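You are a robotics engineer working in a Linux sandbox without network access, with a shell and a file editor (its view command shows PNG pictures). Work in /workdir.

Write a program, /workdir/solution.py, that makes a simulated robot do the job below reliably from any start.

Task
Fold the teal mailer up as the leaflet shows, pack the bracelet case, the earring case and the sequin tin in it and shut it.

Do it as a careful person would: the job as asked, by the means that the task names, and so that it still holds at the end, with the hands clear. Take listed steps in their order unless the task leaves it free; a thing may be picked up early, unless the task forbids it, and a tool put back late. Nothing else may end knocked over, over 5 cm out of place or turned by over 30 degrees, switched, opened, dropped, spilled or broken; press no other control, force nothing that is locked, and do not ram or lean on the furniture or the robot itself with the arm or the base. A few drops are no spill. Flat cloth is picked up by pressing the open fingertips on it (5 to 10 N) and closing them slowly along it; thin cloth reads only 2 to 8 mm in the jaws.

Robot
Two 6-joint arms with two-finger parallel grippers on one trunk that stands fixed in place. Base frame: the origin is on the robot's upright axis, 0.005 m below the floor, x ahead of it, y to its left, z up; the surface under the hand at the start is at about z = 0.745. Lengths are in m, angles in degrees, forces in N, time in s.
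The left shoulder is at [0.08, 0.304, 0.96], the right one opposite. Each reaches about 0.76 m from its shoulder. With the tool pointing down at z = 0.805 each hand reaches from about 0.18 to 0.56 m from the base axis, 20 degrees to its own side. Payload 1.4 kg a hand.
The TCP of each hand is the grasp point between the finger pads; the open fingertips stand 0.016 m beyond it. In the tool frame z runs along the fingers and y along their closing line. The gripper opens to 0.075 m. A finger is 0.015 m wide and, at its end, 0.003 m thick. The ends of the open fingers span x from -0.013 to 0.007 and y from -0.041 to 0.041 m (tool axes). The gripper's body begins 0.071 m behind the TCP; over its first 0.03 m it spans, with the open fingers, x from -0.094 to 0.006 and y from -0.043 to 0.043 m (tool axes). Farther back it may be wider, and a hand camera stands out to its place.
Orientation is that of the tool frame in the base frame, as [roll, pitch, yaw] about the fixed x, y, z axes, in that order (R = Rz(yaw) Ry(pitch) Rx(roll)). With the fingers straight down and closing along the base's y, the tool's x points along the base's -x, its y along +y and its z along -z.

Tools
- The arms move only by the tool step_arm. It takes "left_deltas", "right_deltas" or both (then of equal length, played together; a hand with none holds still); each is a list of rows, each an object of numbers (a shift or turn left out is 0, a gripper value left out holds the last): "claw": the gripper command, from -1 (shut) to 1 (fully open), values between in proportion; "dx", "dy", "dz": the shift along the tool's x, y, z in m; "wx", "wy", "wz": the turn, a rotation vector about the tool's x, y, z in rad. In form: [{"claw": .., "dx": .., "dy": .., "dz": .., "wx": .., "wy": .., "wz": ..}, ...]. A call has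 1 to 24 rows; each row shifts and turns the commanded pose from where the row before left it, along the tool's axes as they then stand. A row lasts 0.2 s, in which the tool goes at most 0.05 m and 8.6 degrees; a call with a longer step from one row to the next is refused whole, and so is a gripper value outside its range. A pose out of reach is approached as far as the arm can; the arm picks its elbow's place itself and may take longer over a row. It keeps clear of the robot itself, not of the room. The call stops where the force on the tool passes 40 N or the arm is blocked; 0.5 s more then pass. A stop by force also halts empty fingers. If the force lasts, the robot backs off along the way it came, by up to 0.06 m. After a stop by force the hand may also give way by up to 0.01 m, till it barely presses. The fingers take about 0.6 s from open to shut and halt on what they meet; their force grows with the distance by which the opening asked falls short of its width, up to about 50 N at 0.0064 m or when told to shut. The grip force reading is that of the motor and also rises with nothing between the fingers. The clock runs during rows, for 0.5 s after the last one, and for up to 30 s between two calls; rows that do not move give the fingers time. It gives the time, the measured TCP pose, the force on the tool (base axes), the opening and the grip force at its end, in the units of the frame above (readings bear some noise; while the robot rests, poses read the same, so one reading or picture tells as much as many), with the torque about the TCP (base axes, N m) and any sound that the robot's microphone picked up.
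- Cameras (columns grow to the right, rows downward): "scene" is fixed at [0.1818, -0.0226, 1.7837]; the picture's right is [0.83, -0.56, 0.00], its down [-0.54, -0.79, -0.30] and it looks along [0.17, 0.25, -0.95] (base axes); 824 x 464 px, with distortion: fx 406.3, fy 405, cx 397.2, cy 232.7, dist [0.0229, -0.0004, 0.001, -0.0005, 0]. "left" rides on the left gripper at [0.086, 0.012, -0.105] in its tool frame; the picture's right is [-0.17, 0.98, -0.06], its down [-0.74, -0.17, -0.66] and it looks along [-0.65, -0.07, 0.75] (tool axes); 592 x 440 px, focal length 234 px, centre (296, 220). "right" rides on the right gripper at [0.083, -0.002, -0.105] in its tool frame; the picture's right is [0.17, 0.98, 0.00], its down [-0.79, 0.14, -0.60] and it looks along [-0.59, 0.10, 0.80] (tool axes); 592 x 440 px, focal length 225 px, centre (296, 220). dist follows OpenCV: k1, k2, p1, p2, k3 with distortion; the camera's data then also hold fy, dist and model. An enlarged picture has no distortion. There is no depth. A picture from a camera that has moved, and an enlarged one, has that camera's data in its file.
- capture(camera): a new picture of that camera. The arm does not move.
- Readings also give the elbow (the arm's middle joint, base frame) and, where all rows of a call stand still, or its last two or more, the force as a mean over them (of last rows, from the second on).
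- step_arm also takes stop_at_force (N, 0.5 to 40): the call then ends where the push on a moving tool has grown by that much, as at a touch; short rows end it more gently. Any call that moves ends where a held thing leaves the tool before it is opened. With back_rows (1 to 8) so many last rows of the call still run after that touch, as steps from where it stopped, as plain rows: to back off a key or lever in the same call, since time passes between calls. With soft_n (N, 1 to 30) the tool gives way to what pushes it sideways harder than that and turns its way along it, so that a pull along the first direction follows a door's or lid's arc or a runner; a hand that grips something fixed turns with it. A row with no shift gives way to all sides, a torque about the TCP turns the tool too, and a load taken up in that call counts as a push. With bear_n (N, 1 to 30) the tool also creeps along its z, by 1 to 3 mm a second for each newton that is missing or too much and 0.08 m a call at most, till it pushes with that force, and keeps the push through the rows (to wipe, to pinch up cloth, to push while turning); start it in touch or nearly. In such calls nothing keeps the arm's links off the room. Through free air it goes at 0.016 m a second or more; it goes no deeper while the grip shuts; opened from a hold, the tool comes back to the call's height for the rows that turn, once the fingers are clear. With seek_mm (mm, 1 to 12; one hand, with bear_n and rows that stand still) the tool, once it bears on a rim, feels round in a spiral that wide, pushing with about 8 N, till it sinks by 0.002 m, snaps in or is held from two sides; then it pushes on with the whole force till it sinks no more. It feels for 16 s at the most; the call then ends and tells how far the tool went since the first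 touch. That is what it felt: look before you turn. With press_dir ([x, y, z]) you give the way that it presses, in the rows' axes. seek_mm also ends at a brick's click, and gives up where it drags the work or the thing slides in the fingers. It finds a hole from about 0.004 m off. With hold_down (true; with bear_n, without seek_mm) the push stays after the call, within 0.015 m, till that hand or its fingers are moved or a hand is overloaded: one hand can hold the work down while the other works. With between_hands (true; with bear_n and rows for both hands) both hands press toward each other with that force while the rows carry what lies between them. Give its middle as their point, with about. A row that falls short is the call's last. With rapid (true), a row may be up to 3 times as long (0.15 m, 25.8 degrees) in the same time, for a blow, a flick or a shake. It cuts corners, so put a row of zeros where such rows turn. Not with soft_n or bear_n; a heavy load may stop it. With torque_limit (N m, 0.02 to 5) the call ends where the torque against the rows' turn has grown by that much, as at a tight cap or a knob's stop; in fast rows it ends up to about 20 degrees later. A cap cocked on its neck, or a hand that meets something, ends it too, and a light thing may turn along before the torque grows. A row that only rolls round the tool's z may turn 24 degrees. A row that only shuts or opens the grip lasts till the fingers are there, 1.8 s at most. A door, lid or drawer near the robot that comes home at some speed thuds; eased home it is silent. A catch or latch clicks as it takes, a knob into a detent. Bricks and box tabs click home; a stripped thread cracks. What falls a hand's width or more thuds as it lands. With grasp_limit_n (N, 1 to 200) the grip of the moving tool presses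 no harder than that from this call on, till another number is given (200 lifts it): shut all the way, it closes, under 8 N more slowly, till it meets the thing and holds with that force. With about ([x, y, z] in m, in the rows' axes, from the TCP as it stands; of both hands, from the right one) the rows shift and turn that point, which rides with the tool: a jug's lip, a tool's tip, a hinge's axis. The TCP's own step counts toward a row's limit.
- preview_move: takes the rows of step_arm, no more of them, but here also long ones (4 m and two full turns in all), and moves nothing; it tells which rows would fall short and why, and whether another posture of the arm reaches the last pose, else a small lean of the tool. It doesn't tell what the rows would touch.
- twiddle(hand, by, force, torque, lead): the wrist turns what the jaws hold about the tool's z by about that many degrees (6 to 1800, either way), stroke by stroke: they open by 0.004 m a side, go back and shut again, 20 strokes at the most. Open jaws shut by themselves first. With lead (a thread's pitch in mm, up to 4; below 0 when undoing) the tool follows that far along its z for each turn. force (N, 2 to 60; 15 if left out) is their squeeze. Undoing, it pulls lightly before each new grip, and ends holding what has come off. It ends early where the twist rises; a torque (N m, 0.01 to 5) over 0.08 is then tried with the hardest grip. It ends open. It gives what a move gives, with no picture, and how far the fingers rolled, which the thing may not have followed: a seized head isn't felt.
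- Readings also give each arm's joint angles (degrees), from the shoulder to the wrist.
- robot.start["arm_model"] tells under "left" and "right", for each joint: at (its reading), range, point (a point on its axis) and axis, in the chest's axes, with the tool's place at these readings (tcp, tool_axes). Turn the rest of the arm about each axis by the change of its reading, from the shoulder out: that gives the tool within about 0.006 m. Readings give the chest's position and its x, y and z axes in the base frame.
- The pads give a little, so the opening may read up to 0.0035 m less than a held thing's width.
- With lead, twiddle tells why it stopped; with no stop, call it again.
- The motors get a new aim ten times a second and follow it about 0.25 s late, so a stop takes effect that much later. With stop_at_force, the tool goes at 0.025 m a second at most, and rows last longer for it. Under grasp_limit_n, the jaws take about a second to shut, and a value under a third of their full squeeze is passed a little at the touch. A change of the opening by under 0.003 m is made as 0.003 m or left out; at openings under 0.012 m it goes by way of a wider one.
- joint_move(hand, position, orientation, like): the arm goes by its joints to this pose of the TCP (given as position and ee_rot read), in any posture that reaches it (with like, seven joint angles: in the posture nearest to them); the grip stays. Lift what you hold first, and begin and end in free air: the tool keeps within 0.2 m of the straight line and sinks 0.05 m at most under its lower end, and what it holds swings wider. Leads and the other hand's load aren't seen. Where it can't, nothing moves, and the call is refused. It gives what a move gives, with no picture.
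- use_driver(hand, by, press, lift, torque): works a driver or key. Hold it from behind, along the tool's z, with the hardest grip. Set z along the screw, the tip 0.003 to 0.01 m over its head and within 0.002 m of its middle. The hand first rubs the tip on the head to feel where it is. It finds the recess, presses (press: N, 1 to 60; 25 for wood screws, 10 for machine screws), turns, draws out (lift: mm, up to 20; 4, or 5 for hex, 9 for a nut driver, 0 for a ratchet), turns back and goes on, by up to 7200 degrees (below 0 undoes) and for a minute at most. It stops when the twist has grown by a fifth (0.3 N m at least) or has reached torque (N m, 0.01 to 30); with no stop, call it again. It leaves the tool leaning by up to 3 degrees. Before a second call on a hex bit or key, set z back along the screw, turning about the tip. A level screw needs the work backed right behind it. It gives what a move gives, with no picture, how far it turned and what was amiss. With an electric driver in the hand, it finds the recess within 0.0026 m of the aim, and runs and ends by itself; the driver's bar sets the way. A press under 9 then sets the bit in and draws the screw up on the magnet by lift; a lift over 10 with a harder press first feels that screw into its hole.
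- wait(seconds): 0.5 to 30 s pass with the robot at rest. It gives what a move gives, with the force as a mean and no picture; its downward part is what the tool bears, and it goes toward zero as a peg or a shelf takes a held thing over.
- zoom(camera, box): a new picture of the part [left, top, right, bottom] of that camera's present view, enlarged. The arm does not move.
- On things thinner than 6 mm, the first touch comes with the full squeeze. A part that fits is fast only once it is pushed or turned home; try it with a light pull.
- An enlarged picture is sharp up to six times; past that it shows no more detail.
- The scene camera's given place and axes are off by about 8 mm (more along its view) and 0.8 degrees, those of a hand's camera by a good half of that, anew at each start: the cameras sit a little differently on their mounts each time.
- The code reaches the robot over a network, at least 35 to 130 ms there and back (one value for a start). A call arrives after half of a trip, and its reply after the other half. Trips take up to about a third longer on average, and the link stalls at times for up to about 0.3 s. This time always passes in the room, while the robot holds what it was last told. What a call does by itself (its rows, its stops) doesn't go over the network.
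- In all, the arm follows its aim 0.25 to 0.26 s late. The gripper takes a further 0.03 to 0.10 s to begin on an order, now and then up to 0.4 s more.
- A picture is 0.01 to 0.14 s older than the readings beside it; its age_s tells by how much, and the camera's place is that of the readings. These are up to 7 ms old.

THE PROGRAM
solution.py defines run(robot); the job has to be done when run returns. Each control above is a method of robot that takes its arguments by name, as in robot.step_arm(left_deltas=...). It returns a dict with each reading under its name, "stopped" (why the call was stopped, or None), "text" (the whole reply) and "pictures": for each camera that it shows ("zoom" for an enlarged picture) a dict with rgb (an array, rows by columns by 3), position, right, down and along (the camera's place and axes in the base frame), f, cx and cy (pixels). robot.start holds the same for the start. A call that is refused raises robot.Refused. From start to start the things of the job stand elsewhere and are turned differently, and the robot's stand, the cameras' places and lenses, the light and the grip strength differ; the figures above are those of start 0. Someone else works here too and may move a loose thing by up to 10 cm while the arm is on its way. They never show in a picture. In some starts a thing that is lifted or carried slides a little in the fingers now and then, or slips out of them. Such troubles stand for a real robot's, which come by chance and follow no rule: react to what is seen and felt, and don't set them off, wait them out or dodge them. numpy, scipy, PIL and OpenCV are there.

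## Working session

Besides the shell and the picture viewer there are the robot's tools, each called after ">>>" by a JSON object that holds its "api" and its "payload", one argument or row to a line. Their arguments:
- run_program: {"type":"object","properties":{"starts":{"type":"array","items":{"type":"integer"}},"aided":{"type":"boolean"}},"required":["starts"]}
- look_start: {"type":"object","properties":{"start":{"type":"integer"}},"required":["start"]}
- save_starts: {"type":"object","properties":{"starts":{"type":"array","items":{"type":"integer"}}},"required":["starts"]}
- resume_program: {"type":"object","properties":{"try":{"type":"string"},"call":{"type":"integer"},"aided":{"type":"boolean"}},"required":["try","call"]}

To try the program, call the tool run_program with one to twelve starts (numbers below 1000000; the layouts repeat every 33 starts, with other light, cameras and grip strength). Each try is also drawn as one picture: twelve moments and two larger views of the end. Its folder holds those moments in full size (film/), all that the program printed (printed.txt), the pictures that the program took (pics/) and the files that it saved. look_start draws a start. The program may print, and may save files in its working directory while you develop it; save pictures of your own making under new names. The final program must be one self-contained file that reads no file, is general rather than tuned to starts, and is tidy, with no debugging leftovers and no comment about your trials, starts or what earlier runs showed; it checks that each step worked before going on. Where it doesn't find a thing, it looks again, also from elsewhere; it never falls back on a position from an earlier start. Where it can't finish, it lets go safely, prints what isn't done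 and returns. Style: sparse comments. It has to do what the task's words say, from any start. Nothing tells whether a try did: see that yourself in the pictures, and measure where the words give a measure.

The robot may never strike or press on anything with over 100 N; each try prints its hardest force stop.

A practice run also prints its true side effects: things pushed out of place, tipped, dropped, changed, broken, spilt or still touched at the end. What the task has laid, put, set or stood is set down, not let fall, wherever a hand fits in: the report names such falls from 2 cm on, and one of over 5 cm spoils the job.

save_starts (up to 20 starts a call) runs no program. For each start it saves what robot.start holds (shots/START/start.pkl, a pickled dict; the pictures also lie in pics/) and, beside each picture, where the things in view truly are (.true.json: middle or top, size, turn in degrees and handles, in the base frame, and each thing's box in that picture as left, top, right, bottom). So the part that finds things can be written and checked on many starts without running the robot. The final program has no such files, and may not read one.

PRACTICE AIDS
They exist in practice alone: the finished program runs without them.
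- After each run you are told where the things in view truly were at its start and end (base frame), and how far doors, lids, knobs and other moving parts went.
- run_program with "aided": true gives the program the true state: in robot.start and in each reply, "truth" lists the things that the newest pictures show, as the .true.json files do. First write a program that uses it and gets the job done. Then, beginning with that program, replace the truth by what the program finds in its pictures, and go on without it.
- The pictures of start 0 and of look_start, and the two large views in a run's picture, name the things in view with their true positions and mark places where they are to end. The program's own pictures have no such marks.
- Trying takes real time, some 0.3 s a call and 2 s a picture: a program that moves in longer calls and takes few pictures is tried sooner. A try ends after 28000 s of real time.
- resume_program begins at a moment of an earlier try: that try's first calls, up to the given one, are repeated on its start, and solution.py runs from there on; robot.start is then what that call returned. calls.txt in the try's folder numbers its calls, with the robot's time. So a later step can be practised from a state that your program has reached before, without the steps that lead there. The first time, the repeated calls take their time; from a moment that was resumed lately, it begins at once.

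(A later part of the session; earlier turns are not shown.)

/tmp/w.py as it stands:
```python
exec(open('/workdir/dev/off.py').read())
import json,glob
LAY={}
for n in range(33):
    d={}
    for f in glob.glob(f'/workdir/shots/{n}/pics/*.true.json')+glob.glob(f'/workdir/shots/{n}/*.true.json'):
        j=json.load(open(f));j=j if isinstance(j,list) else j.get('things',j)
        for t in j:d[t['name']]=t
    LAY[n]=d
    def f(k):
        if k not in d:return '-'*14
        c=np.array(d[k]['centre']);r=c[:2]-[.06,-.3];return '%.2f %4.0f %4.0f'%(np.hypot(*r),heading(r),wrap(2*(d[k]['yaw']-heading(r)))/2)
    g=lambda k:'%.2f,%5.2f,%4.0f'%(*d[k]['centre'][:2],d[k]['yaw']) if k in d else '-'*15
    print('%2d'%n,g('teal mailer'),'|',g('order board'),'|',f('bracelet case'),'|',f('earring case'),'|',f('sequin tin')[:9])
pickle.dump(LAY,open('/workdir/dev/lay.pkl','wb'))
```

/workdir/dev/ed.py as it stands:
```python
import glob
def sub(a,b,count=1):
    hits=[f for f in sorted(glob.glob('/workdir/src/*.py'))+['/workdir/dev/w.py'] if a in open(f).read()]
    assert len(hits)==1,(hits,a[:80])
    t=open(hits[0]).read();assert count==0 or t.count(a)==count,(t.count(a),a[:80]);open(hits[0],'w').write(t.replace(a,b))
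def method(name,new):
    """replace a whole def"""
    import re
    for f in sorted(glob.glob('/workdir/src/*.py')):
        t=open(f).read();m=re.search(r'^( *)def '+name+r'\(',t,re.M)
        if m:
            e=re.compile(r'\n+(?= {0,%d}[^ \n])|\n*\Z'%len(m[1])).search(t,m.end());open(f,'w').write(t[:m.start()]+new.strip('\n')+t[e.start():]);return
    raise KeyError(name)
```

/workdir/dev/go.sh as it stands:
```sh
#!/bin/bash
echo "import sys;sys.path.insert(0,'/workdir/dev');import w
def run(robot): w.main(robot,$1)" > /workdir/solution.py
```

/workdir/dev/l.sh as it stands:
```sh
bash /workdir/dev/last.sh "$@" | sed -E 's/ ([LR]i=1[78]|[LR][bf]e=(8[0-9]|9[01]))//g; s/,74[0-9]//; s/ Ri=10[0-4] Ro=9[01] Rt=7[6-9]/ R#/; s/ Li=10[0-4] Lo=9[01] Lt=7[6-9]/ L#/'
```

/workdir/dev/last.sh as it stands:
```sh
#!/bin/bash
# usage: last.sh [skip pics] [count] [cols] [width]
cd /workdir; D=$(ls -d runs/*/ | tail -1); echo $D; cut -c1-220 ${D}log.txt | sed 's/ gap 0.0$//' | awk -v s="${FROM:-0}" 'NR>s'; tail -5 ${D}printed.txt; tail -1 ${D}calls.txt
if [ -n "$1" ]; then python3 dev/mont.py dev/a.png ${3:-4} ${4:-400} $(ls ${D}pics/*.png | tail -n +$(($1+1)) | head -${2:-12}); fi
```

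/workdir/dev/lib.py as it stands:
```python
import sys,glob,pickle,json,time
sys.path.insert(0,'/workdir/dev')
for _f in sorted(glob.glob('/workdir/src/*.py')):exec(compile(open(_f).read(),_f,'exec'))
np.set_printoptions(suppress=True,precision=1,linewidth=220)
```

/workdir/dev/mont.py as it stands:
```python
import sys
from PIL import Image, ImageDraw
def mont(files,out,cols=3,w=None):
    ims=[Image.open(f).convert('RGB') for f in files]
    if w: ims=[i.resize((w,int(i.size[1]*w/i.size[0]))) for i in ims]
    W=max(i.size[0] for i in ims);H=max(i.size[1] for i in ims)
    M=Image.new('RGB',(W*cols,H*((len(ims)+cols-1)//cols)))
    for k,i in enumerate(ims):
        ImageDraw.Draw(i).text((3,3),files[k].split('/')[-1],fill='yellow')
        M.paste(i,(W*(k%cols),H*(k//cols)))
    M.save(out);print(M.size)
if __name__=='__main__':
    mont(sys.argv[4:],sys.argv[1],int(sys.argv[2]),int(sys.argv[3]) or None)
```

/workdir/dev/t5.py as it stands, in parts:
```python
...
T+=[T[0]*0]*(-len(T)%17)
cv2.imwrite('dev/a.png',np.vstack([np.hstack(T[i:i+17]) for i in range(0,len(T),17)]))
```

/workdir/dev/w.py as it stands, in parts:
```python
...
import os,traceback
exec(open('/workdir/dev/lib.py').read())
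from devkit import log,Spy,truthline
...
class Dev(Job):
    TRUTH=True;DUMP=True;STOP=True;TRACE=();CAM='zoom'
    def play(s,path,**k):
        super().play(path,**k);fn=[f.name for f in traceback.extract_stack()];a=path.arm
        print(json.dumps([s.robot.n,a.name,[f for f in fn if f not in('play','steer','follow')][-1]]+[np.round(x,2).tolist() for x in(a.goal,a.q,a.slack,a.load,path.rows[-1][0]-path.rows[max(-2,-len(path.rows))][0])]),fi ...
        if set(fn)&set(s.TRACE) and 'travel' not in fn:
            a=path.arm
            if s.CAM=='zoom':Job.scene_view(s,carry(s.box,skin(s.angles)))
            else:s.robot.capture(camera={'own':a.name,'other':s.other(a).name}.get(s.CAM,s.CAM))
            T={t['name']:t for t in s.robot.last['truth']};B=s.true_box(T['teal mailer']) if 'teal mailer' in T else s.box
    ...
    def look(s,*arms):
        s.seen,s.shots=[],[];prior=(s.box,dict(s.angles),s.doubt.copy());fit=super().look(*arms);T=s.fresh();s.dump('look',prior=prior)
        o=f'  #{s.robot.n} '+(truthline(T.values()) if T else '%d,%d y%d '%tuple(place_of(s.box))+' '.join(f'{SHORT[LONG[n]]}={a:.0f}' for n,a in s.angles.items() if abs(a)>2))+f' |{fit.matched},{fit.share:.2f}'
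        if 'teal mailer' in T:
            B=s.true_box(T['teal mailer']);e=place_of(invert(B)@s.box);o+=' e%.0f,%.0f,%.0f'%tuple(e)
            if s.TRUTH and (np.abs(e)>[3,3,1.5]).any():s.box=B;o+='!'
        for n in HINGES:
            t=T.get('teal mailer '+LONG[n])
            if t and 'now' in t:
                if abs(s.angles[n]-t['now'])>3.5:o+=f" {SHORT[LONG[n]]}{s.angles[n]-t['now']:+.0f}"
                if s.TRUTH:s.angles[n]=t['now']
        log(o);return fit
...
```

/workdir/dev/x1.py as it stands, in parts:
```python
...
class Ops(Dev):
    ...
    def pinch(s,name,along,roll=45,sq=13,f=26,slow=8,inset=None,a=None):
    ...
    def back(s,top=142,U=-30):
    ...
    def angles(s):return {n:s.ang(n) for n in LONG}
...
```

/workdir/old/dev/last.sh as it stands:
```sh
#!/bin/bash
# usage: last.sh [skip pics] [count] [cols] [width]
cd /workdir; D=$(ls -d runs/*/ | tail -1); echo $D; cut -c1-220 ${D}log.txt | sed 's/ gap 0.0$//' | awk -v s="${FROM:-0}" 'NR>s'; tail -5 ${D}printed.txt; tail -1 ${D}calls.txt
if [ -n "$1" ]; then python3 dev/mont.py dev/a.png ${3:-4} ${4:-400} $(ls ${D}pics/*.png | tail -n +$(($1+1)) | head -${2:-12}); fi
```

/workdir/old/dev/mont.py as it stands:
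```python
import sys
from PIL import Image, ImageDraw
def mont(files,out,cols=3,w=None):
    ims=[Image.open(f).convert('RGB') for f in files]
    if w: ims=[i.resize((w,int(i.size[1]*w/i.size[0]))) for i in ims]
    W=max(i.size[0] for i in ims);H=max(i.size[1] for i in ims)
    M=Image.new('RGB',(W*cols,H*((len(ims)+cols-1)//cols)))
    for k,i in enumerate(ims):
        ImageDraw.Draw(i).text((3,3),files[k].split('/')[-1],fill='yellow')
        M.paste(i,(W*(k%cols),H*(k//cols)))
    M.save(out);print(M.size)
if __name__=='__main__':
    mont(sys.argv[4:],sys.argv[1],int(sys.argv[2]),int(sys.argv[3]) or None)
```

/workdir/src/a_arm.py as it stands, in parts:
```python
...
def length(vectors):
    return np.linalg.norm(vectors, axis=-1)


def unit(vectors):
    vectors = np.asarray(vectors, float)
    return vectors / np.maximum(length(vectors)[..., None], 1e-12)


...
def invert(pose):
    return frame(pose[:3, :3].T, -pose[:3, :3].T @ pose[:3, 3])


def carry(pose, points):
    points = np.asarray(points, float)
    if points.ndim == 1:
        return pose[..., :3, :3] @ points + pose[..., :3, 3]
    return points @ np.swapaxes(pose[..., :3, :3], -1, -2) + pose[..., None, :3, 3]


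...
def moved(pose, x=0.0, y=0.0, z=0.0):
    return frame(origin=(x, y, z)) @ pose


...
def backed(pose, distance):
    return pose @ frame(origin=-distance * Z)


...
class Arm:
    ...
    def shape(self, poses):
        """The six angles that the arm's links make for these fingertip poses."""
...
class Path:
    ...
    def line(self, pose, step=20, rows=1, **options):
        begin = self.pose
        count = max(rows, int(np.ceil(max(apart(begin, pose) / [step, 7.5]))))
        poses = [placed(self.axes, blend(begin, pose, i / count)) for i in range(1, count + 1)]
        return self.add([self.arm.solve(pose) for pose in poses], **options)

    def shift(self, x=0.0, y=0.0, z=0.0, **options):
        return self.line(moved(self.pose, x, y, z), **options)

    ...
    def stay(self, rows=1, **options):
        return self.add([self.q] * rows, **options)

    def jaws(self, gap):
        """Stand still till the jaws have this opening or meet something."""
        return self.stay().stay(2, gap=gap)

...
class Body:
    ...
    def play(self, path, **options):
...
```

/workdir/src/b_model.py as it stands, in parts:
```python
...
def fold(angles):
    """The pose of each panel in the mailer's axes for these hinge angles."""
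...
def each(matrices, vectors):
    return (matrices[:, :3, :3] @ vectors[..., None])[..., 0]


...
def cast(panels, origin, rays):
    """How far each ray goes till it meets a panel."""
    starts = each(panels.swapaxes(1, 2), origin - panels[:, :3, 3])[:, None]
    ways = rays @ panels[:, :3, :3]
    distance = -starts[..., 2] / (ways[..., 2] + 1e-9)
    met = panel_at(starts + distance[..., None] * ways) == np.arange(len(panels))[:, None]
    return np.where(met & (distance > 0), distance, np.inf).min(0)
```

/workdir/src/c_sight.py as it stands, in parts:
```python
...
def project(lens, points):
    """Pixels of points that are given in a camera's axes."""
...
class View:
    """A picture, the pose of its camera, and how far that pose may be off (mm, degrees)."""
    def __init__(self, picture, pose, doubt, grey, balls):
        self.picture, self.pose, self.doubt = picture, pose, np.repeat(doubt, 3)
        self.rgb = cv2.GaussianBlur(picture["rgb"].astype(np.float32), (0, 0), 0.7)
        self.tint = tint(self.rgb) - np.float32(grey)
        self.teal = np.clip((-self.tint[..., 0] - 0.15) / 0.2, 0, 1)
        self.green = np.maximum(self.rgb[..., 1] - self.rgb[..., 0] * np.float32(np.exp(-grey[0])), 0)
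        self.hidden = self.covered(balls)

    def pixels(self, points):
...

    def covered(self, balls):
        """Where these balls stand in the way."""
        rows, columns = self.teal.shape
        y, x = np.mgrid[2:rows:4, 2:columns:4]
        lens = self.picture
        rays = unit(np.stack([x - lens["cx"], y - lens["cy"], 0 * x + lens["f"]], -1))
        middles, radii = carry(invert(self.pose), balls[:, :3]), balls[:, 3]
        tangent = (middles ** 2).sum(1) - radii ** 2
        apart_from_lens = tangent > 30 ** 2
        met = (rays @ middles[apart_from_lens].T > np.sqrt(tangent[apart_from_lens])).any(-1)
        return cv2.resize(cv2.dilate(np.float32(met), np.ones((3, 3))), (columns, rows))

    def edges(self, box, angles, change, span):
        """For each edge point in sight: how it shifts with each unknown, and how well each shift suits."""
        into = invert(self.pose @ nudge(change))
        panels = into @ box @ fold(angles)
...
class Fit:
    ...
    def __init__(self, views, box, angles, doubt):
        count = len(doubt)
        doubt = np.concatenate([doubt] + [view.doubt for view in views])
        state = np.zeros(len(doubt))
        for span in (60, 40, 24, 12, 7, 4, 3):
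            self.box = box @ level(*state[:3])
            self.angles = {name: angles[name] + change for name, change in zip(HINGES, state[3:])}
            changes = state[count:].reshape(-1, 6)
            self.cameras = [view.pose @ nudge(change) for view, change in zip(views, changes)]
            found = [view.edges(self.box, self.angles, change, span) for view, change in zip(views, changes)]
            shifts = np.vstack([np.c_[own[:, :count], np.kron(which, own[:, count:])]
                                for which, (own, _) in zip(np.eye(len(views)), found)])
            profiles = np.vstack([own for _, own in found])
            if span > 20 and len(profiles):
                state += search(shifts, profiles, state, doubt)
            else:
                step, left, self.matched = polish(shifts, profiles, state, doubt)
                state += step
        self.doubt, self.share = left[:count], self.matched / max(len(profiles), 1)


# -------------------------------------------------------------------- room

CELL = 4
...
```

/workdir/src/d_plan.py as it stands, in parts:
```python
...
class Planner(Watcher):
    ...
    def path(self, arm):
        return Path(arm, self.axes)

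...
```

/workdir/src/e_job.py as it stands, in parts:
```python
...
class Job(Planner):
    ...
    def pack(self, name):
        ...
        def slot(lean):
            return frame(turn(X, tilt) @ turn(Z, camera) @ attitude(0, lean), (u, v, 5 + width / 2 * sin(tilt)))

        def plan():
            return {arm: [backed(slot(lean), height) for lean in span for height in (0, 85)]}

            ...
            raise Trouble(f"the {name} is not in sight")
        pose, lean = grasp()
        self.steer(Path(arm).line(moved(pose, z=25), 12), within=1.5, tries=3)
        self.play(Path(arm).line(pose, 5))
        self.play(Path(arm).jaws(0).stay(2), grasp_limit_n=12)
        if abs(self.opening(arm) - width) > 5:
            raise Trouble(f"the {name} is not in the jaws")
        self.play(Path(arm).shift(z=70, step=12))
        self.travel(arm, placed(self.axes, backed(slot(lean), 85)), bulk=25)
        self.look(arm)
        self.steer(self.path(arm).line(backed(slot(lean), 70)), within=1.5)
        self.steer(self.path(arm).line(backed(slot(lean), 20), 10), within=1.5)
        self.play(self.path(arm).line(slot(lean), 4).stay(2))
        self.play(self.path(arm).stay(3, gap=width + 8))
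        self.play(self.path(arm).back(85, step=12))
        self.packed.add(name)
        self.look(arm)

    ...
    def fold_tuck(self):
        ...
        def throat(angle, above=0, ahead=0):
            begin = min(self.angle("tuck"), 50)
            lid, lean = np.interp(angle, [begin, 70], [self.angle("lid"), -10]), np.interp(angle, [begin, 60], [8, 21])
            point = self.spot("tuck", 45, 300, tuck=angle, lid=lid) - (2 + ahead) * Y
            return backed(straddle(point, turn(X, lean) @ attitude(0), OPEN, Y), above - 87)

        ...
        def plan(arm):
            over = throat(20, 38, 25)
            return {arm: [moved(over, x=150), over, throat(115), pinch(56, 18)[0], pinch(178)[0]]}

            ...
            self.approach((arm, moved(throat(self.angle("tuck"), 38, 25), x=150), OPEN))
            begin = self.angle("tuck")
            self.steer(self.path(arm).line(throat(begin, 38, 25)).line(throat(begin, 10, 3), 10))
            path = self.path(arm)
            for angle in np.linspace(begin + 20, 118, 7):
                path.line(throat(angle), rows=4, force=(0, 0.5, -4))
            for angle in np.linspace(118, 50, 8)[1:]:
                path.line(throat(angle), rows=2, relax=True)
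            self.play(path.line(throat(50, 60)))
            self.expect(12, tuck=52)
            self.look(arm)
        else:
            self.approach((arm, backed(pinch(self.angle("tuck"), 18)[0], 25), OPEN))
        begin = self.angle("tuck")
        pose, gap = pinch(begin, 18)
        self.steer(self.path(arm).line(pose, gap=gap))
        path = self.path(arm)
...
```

```bash
cd /workdir && cat > dev/tv.py <<'E'
"""tv.py from to keys [run]: compact trace"""
import sys,glob,re
D=sorted(glob.glob(f'/workdir/runs/{sys.argv[4] if len(sys.argv)>4 else ""}*/'))[-1];K=sys.argv[3].split(',');last=None;o=[]
for l in open(D+'trace.txt'):
    w=l.split();n=int(w[0][1:])
    if int(sys.argv[1])<=n<=int(sys.argv[2]):
        d=dict(x.split('=') for x in w if '=' in x);d['p']=' '.join(x for x in w[1:] if '=' not in x);v='/'.join(d.get(k,'') for k in K)
        if v!=last and v.strip('/'):o.append(f'#{n}:{v}');last=v
print(' '.join(o))
E
FROM=5 bash dev/l.sh; python3 dev/tv.py 346 410 B,Rt,Ri
```

```text
runs/089_start12/
  #346 395,134 y-78 F=88 |612,0.61 e-1,-0,-0
  #373 401,131 y-78 F=89 Ri=19 Ro=43 |613,0.63 e1,-0,-0
  #388 402,131 y-78 B=81 F=89 Ri=16 Ro=36 Rt=50 |541,0.63 e1,-2,0 Rt+5 Ri-5
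  #402 !! heard: click, click
  #405 405,156 y-78 B=88 F=89 L=-11 Ri=106 Ro=90 Rt=73 T=17 |565,0.55 e1,1,0 Rfe-5 Rbe-8
[12] lock the left wall #405 t=682 real=325
  station 31 right [20] -> 4 (['left', [-45, 180, 0]], [403, 136, -93])
  #410 405,156 y-78 B=88 F=89 L=-11 Ri=106 Rt=73 |339,0.59 e0,-2,-0
  #418 408,136 y-94 B=88 F=90 L=-11 Ri=106 Rt=73 |369,0.63 e-1,-1,-0
  station 1 left [20]
  #423 408,136 y-94 F=90 Ri=106 Ro=90 Rt=73 |717,0.63 e-2,-2,0 Rfe-6 Rbe-10 Rt-7
  #450 411,137 y-94 t1 F=90 Lo=42 Lt=1 Lw=-2 Ri=106 Ro=90 Rt=73 |655,0.66 e-2,-4,0!
  #466 411,138 y-94 F=89 Li=16 Lo=39 Lt=46 Ri=106 Ro=90 Rt=73 |666,0.70 e-1,-5,0! Lt+6 Li-7
  #478 !! heard: click, click
  #481 412,134 y-94 B=89 F=89 L=-12 L# Lw=-1 Rt=73 T=17 |582,0.74 e-2,-1,-0 Lfe-5 Lbe-5 Rt-5
[13] pack the bracelet case #481 t=810 real=618
  station 102 right [] -> 4 (['left', [-45, 180, 0]], [405, 111, -89])
  #484 412,134 y-94 B=89 F=89 L=-12 L# Lw=-1 Rt=73 |373,0.53 e-0,-0,-0
  #494 412,118 y-89 B=89 F=90 L=-12 L# Lw=-1 Rt=73 |339,0.49 e-1,0,0
  station 0 right []
  thing bracelet case [ 2.7 -0.3  1.1]
  #507 412,118 y-89 B=89 F=90 L=-12 L# Ri=106 Ro=90 Rt=73 |349,0.46 e-1,-3,0 Rbe-9
  #516 413,119 y-89 B=89 F=90 L=-12 L# Ri=106 Ro=90 Rt=73 |306,0.46 e-2,-3,-0! Lo-8
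   bracelet case [-31.5  28.6  10. ] tilt 0
[14] pack the earring case #516 t=869 real=695
  station 0 right []
  thing earring case [-0.3 -0.1  1.5]
  #529 413,119 y-89 B=89 F=90 L=-12 Lt=79 Ri=106 Ro=90 Rt=73 T=17 |580,0.57 e1,-0,0 Rfe-6 Rbe-8
  #538 416,112 y-90 B=89 F=89 L=-11 Lt=79 Ri=106 Ro=90 Rt=73 T=17 |587,0.59 e2,-0,-0 Lt-4 Rfe-6 Rbe-5
   earring case [68.  6. 26.] tilt 51
[15] pack the sequin tin #538 t=904 real=740
  station 0 right []
  thing sequin tin [-3.  -1.7 -3.3]
  #550 416,112 y-90 B=89 F=89 L=-11 L# Ri=106 Ro=90 Rt=73 |671,0.70 e-2,0,-0 Lfe-4 Li+4 Rt-8
  #559 416,112 y-90 B=89 F=89 L=-11 L# Ri=106 Ro=90 Rt=73 |661,0.67 e-4,-0,-0! Li+4 Rt-6
   sequin tin [-23. -12.  10.] tilt 0
[16] fold the tuck flap #559 t=935 real=773
  station 1 left ['left']
  #563 416,112 y-90 B=89 F=89 L=-11 L# Lw=-1 T=17 |442,0.61 e-5,-0,-0! Lfe-4
  #568 417,111 y-90 B=89 L=-12 L# Lw=-1 Rt=73 T=58 |503,0.59 e-2,0,-0 Rbe-9
  #574 420,114 y-90 B=91 F=89 L=2 L# Lw=-1 Rt=73 T=31 |397,0.54 e-4,2,0! T+61
STOPPED at 16 fold the tuck flap
574 978.3 s zoom
#346://18 #353:77//18 #354:84//18 #355://18 #356:85//18 #360://18 #362:/8/33 #363:84/8/32 #364:/6/28 #365:/4/24 #366:/4/22 #367:/3/20 #368:/2/18 #369:/1/15 #371://19 #378:/4/8 #379:/11/8 #380:/24/8 #381:/51/8 #382:/67/8 #383:81/83/8 #384:81/98/8 #385:/50/16 #386:81/50/16 #390:/53/19 #391:/60/21 #392:/62/22 #393:/69/24 #394:/70/25 #395:82/65/115 #396:83/65/115 #398:83/69/101 #399:83/69/110 #400:83/72/108 #401:83/76/104 #402:84/80/100 #403:88/73/106 #407:88// #408:88/73/106
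```

```bash
cd /workdir; sed -n 307,324p dev/x1.py; python3 dev/tv.py 560 580 T,L,p; tail -5 runs/089_start12/joints.txt | cut -c1-150
```

```text
    def pinchP(s,side,t,lid,lean,r=44,off=0,slack=0,lu=0,U=45):
        sg=-1 if side=='left' else 1;R=turn(X,lean)@attitude(90-90*sg,sg*lu,0)
        p=s.spot('tuck',sg*U,243.9+r,1.5+off,tuck=t,lid=lid);Q=fold(s.A)['lid'];y=turn(X,lean)@Y;h=carry(Q,[sg*U,243.9,-1.3])
        gap=(h-p)@y
        if (h-p)@(turn(X,lean)@Z)>0:gap=max(gap,(h-p)@Q[:3,2]/(y@Q[:3,2]))
        gap=np.clip(gap+slack,0,75)*MM
        return s.finger(*p,(R,),gap,(0,1,0)),gap
    def tuck2(s,side,top=178,lean=8):
        a=s.b.arms[side];t0,l0=s.ang('tuck'),s.ang('lid')
        P=lambda t,off=0:s.pinchP(side,t,np.interp(t,[t0,120],[l0,lean]),lean,off=off,slack=np.interp(t,[105,130],[14,0]))
        T,g=P(t0,18);s.steer(Path(a).line(T,gap=g));s.check('over')
        for W in np.split(np.linspace(t0,top,13)[1:],6):
            p=Path(a)
            for t in W:T,g=P(t);p.line(T,rows=2,gap=g,force=(0,0,-3*sin(t)))
            s.go(p,tag='pinch %d'%t,grasp_limit_n=30);s.check(round(t));log('      t',s.ang('tuck'),'lid',s.ang('lid'))
        s.go(Path(a).stay(10,gap=0));s.pic(side);p=Path(a)
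        for t in np.linspace(top,85,12)[1:]:T,g=P(t);p.line(T,rows=2,gap=g,relax=True)
        s.go(p.shift([0,0,.02]),grasp_limit_n=200);s.fake(tuck=105,lid=5);s.see(side)
#560://416,112,742 y-90 #561:17/-11/416,112,742 y-90 #564:17/-13/416,112,743 y-90 t1 #565:112/-14/416,112,746 y-90 t4 #566:58/-12/417,111,742 y-90 #569:45/-14/425,115,742 y-94 #570:49/-5/423,115,742 y-93 #571:20/2/423,112,742 y-90 #572:31/2/420,114,742 y-90
[561, "left", "travel", [6.13, 33.0, 68.42, 69.17, 93.33, -84.75], [6.4, 33.5, 68.7, 68.6, 93.5, -84.4], [1.0, 1.0, 1.0, -1.0, 1.0, -1.0], [0.0, 0.0, 
[564, "left", "fold_tuck", [23.64, 52.59, 40.94, 77.54, 95.68, -67.39], [23.5, 52.3, 41.6, 77.2, 95.5, -67.4], [-1.0, 1.0, -1.0, 0.58, -0.3, -1.0], [0
[566, "left", "fold_tuck", [26.92, 31.11, 69.53, 61.57, 100.36, -65.02], [26.8, 31.6, 69.5, 61.2, 100.1, -65.3], [1.0, -1.0, -1.0, 1.0, 1.0, 1.0], [0.
[569, "left", "fold_tuck", [25.47, 42.93, 44.1, 84.18, 95.88, -65.85], [25.4, 42.7, 44.7, 83.7, 95.6, -66.3], [-1.0, 1.0, -1.0, 1.0, -1.0, -1.0], [0.0
[572, "left", "fold_tuck", [27.08, 33.62, 61.22, 76.5, 96.09, -64.26], [26.9, 33.7, 61.6, 76.2, 96.2, -64.5], [-1.0, 1.0, -1.0, 1.0, -0.39, -1.0], [0.
```

```bash
cd /workdir && sed -n 304,306p dev/x1.py | cut -c1-200; python3 - <<'E'
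import sys;sys.path.insert(0,'dev')
from ed import *
sub("self.play(path.line(throat(50, 60)))","self.play(path.line(throat(50, 97)))")
sub("over, throat(115), pinch(56, 18)[0]","over, throat(115), throat(50, 97), pinch(56, 18)[0]")
sub("backed(slot(lean), height)","moved(slot(lean), z=height)")
sub("backed(slot(lean), 85)","moved(slot(lean), z=85)")
sub("backed(slot(lean), 70)","moved(slot(lean), z=70)")
sub("backed(slot(lean), 20)","moved(slot(lean), z=20)")
sub("self.play(self.path(arm).back(85, step=12))","self.play(self.path(arm).back(14, step=5).shift(z=75, step=12))")
sub("self.play(self.path(arm).stay(3, gap=width + 8))","self.play(self.path(arm).jaws(width + 8))")
sub("    TRUTH=True;","    TRUTH=False;")
sub("if abs(s.angles[n]-t['now'])>3.5:","if abs(s.angles[n]-t['now'])>3.5 and not(n.split()[0] in s.locked and 'wing' not in n):")
E
dev/go.sh "ck='089_start12/ck13.pkl',TRIES=1"
```

```text
        s.pic(side);p=Path(a)
        for t in np.linspace(top,50,8)[1:]:p.line(P(t),rows=2,relax=True)
        s.go(p.line(P(50,70)));s.fake(tuck=65,lid=-3);s.see(side)
```

>>> {"api": "resume_program", "payload": {
  "try": "089_start12",
  "call": 481,
  "aided": true
}}

```text
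start 12: the program ran to its end; ended at 1122 s after 171 calls; force stops 0; side effects: none; picture: runs/090_start12/film.png
truly, at the start (base frame, m): teal mailer middle [0.4, 0.095, 0.742], turned -98.0 degrees; bracelet case middle [0.498, -0.207, 0.758], turned 96.0 degrees; teal mailer inside top [0.404, 0.094, 0.744], turned -98.0 degrees; earring case middle [0.388, -0.193, 0.758], turned 134.0 degrees; sequin tin middle [0.317, -0.218, 0.758], turned -92.0 degrees; teal mailer front wall middle [0.308, 0.107, 0.742], turned to 0.0 degrees (shut 90.0, open 0.0); teal mailer left front ear middle [0.326, 0.228, 0.742], turned to -0.0 degrees (shut 90.0, open 0.0); teal mailer right front ear middle [0.293, -0.014, 0.742], turned to -0.0 degrees (shut 90.0, open 0.0); teal mailer left outer wall middle [0.418, 0.223, 0.742], turned to 0.0 degrees (shut 90.0, open 0.0); teal mailer right outer wall middle [0.383, -0.034, 0.742], turned to 0.0 degrees (shut 90.0, open 0.0); teal mailer back wall middle [0.492, 0.082, 0.742], turned to -0.0 degrees (shut 90.0, open 0.0); teal mailer left wall top middle [0.422, 0.258, 0.742], turned to 0.0 degrees (shut 90.0, open 0.0); teal mailer right wall top middle [0.378, -0.069, 0.742], turned to 0.0 degrees (shut 90.0, open 0.0); teal mailer right inner wall middle [0.373, -0.103, 0.742], turned to 0.0 degrees (shut 90.0, open 0.0); order board middle [0.418, -0.208, 0.745], turned -89.0 degrees; teal mailer left inner wall middle [0.427, 0.292, 0.742], turned to 0.0 degrees (shut 90.0, open 0.0)
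truly, at the end (base frame, m): teal mailer middle [0.403, 0.114, 0.742], turned -87.0 degrees; bracelet case middle [0.433, 0.146, 0.752], turned -86.0 degrees; teal mailer inside top [0.407, 0.114, 0.744], turned -87.0 degrees; earring case middle [0.43, 0.06, 0.752], turned -87.0 degrees; sequin tin middle [0.391, 0.137, 0.752], turned -8.0 degrees; teal mailer right wall top middle [0.408, 0.019, 0.806], turned to 77.9 degrees (shut 90.0, open 0.0); teal mailer right front ear middle [0.374, 0.017, 0.772], turned to 89.6 degrees (shut 90.0, open 0.0); teal mailer left lid wing middle [0.451, 0.226, 0.866], turned to 9.7 degrees (shut 90.0, open 0.0); teal mailer right inner wall middle [0.407, 0.023, 0.776], turned to 101.3 degrees (shut 90.0, open 0.0); teal mailer right outer wall middle [0.408, 0.016, 0.774], turned to 89.7 degrees (shut 90.0, open 0.0); teal mailer front wall middle [0.342, 0.111, 0.773], turned to 89.9 degrees (shut 90.0, open 0.0); teal mailer left wall top middle [0.398, 0.209, 0.806], turned to 78.9 degrees (shut 90.0, open 0.0); teal mailer right lid wing middle [0.463, 0.006, 0.866], turned to 7.0 degrees (shut 90.0, open 0.0); teal mailer lid middle [0.46, 0.117, 0.865], turned to 1.9 degrees (shut 90.0, open 0.0); teal mailer tuck flap middle [0.429, 0.115, 0.926], turned to 83.2 degrees (shut 90.0, open 0.0); teal mailer left outer wall middle [0.398, 0.212, 0.774], turned to 89.7 degrees (shut 90.0, open 0.0)
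truly, parts that move: teal mailer front wall turns from 90 (shut) to 0 (open) degrees: 0 at the start, 0 to 91.7 on the way, 89.9 at the end; teal mailer left front ear turns from 90 (shut) to 0 (open) degrees: -0 at the start, -0 to 90 on the way, 89.6 at the end; teal mailer right front ear turns from 90 (shut) to 0 (open) degrees: -0 at the start, -0 to 90 on the way, 89.6 at the end; teal mailer left outer wall turns from 90 (shut) to 0 (open) degrees: 0 at the start, 0 to 90.4 on the way, 89.7 at the end; teal mailer right outer wall turns from 90 (shut) to 0 (open) degrees: 0 at the start, 0 to 90.4 on the way, 89.7 at the end; teal mailer back wall turns from 90 (shut) to 0 (open) degrees: -0 at the start, -0 to 91.2 on the way, 91.1 at the end; teal mailer left wall top turns from 90 (shut) to 0 (open) degrees: 0 at the start, 0 to 91.2 on the way, 78.9 at the end; teal mailer right wall top turns from 90 (shut) to 0 (open) degrees: 0 at the start, 0 to 98.3 on the way, 77.9 at the end
```

```bash
cd /workdir && cat > dev/l.sh <<'E'
bash /workdir/dev/last.sh "$@" | sed -E 's/ ([LR]i=1[78]|[LR][bf]e=(8[0-9]|9[01])|[LR]i=(9[89]|10[0-7])|[LR]o=(89|90)|[LR]t=(7[2-9]|8[01])|[BF]=(8[89]|9[01]))//g; s/,74[0-9]//'
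E
bash dev/l.sh
```

```text
runs/090_start12/
[13] pack the bracelet case #481 t=0 real=0
  station 102 right [] -> 4 (['left', [-45, 180, 0]], [410, 104, -86])
  #484 412,134 y-94 L=-12 Lw=-1 |367,0.52 e-0,-0,-0
  #492 417,106 y-86 L=-12 Lw=-1 |347,0.50 e-0,-1,0
  station 0 right []
  thing bracelet case [ 2.6 -0.1  1.1]
  #506 417,106 y-86 L=-12 Lw=-1 T=17 |378,0.50 e-1,0,0
  #515 417,106 y-86 L=-12 Lw=-1 T=17 |487,0.56 e-2,-1,1
   bracelet case [-30.9  31.2  10. ] tilt 0
[14] pack the earring case #515 t=870 real=68
  station 0 right []
  thing earring case [0.1 1.  1.5]
  #528 417,106 y-86 L=-12 T=17 |627,0.55 e1,-0,0
  #536 416,105 y-85 L=-12 T=17 |652,0.56 e2,1,-0
   earring case [55.3 24.3 10. ] tilt 0
[15] pack the sequin tin #536 t=904 real=103
  station 0 right []
  thing sequin tin [-3.1 -1.  -3.5]
  #548 416,105 y-85 L=-12 |644,0.72 e-2,1,-0
  #557 416,105 y-85 L=-12 Lw=-1 |660,0.73 e-4,1,-0
   sequin tin [-23. -10.  10.] tilt 0
[16] fold the tuck flap #557 t=937 real=135
  station 3 left ['left']
  #561 416,105 y-85 L=-12 Lw=-1 T=17 |455,0.63 e-5,-0,-0
  #566 416,105 y-85 L=-12 Lw=-1 T=53 |533,0.60 e-2,1,-0
  #573 420,106 y-85 Lw=-1 T=96 |414,0.57 e-4,2,-0 B-5 L+8 T-4
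[17] fold the right wing #573 t=980 real=192
  station 65 right [] -> 4 (['left', [-45, 180, 0]], [430, 58, -72])
  #576 420,106 y-85 Lw=-1 T=96 |512,0.68 e-3,-0,-0 B-5 L+6 Lw+4
  #584 437,58 y-72 Lw=-1 T=96 |499,0.64 e-0,-1,0 B-4 L+5
  station 0 right []
  #592 437,58 y-72 Lw=-1 |722,0.57 e-2,-1,0 Lw+4 Rw+5
  #612 429,55 y-75 L=2 Lw=-1 Rw=7 T=87 |456,0.48 e0,-0,-0 L+4 T+4 Lw+4 Rw+79
[18] fold the left wing #612 t=1051 real=314
  station 30 right [] -> 4 (['left', [-45, 180, 0]], [406, 110, -90])
  #616 429,55 y-75 L=2 Lw=-1 T=87 |439,0.57 e-2,3,0 L+4
  #625 410,114 y-91 L=2 Lw=-1 T=87 |525,0.65 e-2,-0,1
  station 0 left []
  #631 410,114 y-91 Lw=-1 Rw=7 |756,0.51 e-2,-2,0 Lw+5 Rw+78
  #652 403,114 y-87 L=2 Lw=10 Rw=7 T=83 |585,0.53 e-2,-4,-0 L+11 T+4 Lw+69 Rw+78
STOPPED at 18 fold the left wing
652 1122.4 s zoom
```

```bash
cd /workdir && cat > dev/vt.py <<'E'
exec(open('/workdir/dev/lib.py').read())
import os;os.makedirs('/tmp/vt',exist_ok=True);os.chdir('/tmp/vt');from w import LONG,SHORT;os.chdir('/workdir')
SH={n:SHORT[LONG[n]] for n in HINGES}
def load(f):
    if not os.path.exists(f):r,n=f.split(':');f=glob.glob(f'runs/{r}*/*_{int(n):04d}.pkl')[0]
    D=pickle.load(open(f,'rb'));V=[]
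    for name,p,pose,doubt,grey,balls,_ in D['shots']:
        p=dict(p);p['rgb']=cv2.imdecode(p['rgb'],1);b=balls.copy();b[len(MOUNTS):,3]+=6 if name=='scene' else 2;V.append(View(p,pose,doubt,grey,b))
    D['views']=V;D['T']={n:D['truth']['teal mailer '+LONG[n]]['now'] for n in HINGES if 'teal mailer '+LONG[n] in D['truth']};D['f']=f;return D
def errs(D,fit,thr=3.5):
    return f'{fit.matched},{fit.share:.2f} '+' '.join(f"{SH[n]}{t:.0f}{fit.angles[n]-t:+.0f}({fit.doubt[3+HINGES.index(n)]:.1f})" for n,t in D['T'].items() if abs(fit.angles[n]-t)>thr)
def draw(D,fit,out='dev/a.png',H=600):
    ims=[]
    for v,c in zip(D['views'],fit.cameras):
        k=H/v.rgb.shape[0];im=np.float32(v.picture['rgb']);im=255*(im/255)**.7;im[...,0]+=25*v.hidden;im=cv2.resize(np.uint8(im.clip(0,255))[...,::-1],None,fx=k,fy=k,interpolation=cv2.INTER_CUBIC)
        for A,col in((fit.angles|D['T'],(0,255,255)),(fit.angles,(0,0,255))):
            P=invert(c)@fit.box@fold(A);own=P[EDGE_PANEL];pts=each(own,EDGE)+own[:,:3,3];vis=cast(P,np.zeros(3),unit(pts))>length(pts)-6
            for x,y in project(v.picture,pts[vis&(pts[:,2]>30)]):cv2.circle(im,(int((x+.5)*k),int((y+.5)*k)),1,col,-1)
        ims.append(im[:,int(im.shape[1]*.15):int(im.shape[1]*.85)] if im.shape[1]>1.5*H else im)
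    cv2.imwrite(out,np.hstack(ims))
def refit(D):
    box,ang,doubt=D['prior'];return Fit(D['views'],box,ang,np.hypot(doubt,DRIFT))
if __name__=='__main__':
    D=load(sys.argv[1]);f=refit(D);print(errs(D,f));draw(D,f)
E
python3 dev/vt.py 090:573
```

```text
414,0.57 B91-5(1.3) L0+8(1.9) T96-4(2.2) Lt79-7(6.9) Li100+10(7.3) Rt73-22(5.1)
```

View /workdir/dev/a.png

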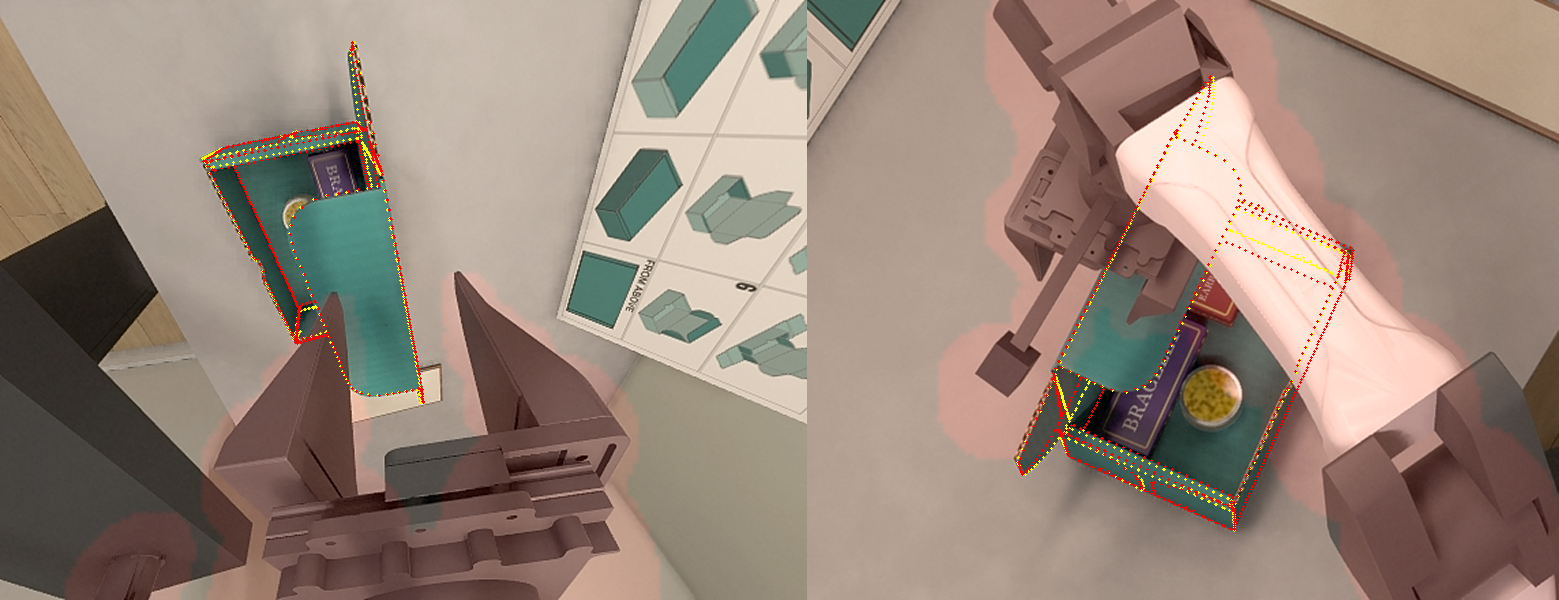

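```bash
cd /workdir && python3 - <<'E'
import sys;sys.path.insert(0,'dev')
from ed import *
sub('''        self.hidden = self.covered(balls)
''','''        y, x = np.indices(self.teal.shape)[:, 2::4, 2::4] + 0.5
        self.rays = unit(np.stack([x - picture["cx"], y - picture["cy"], 0 * x + picture["f"]], -1))
        self.hidden = self.covered(balls)
''')
method('covered','''
    def covered(self, balls):
        """Where these balls stand in the way."""
        middles, radii = carry(invert(self.pose), balls[:, :3]), balls[:, 3]
        tangent = (middles ** 2).sum(1) - radii ** 2
        apart_from_lens = tangent > 30 ** 2
        met = (self.rays @ middles[apart_from_lens].T > np.sqrt(tangent[apart_from_lens])).any(-1)
        return cv2.resize(cv2.dilate(np.float32(met), np.ones((3, 3))), self.teal.shape[::-1])

    def mismatch(self, panels):
        """How much of the picture is teal beside these panels, or not teal on them, as a share of its teal."""
        seen = self.hidden[2::4, 2::4] < 0.5
        teal = self.teal[2::4, 2::4][seen]
        return np.abs(teal - np.isfinite(cast(panels, np.zeros(3), self.rays[seen]))).sum() / (teal.sum() + 800)
''')
sub('''        self.doubt, self.share = left[:count], self.matched / max(len(profiles), 1)
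''','''        self.doubt, self.share = left[:count], self.matched / max(len(profiles), 1)
        self.mismatch = sum(view.mismatch(invert(camera) @ self.box @ fold(self.angles))
                            for view, camera in zip(views, self.cameras))
        self.total = len(profiles)
''')
E
cat > dev/v2.py <<'E'
exec(open('/workdir/dev/vt.py').read().split('if __name__')[0])
for f,n,alts in [('082:238','right back ear',(-26,10,45)),('082:269','right front ear',(-15,20,50)),('082:306','left back ear',(-26,10,45)),('082:326','left front ear',(-15,20,50)),('082:167','back',(0,30,58)),('082:198','front',(25,55)),('090:573','tuck',(20,53)),('089:574','tuck',(60,95)),('090:612','right wing',(35,60,90)),('090:652','left wing',(35,60,90)),('089:373','right outer',(0,20,80)),('089:388','right top',(0,20,90))]:
    D=load(f);box,ang,doubt=D['prior'];o=f'{f} {SH[n]}';t=time.time();b=None
    for a in(D['T'][n],*alts):
        F=Fit(D['views'],box,ang|{n:a},np.hypot(doubt,DRIFT));b=b or F
        o+=f' | {F.angles[n]:.0f}: '+(f'{F.matched}/{F.total} {F.mismatch:.2f}' if F is b else f'{F.matched-b.matched:+d}/{F.total-b.total:+d} {100*(F.mismatch-b.mismatch):+.1f}')
    print(o)
print(time.time()-t)
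E
python3 dev/v2.py
```

```text
082:238 Rbe | 83: 532/691 0.23 | -39: -40/-1 +3.1 | 22: -78/-48 +2.9 | 56: -38/-17 +0.4
082:269 Rfe | 84: 536/815 0.37 | -2: -6/-42 -0.1 | -1: -4/-42 -0.0 | 51: -16/-10 +0.1
082:306 Lbe | 80: 653/909 0.21 | -26: -62/-12 +4.6 | 10: -74/-36 +3.7 | 54: -32/+28 +0.7
082:326 Lfe | 82: 581/813 0.27 | -1: -4/-13 -0.0 | -1: -6/-12 -0.1 | 50: -12/+15 +0.0
082:167 B | 84: 320/548 0.11 | 2: -105/-68 +50.7 | 51: -66/+72 +34.6 | 81: +5/-25 +0.2
082:198 F | 87: 314/439 0.24 | 28: -145/-57 +70.5 | 87: +0/+0 -0.1
090:573 T | 92: 409/720 0.74 | 30: -62/-17 +3.6 | 62: -17/+0 +0.9
089:574 T | 30: 410/724 0.84 | 51: -5/+18 +1.2 | 93: -9/+20 +1.5
090:612 Rw | 10: 508/918 0.69 | 10: -13/-15 +0.1 | 57: -60/+33 +6.1 | 86: -54/+21 +4.4
090:652 Lw | 14: 584/1052 0.61 | 14: -2/-9 -0.0 | 69: -19/+33 +1.6 | 78: +3/+51 +1.5
089:373 Ro | 44: 612/965 0.22 | 13: -49/-52 +22.5 | 43: -3/+1 -0.1 | 53: -59/-89 +2.7
089:388 Rt | 54: 540/859 0.24 | -0: -78/-15 +6.9 | 35: -44/-74 +0.8 | 95: -46/+2 +3.0
1.0822644233703613
```

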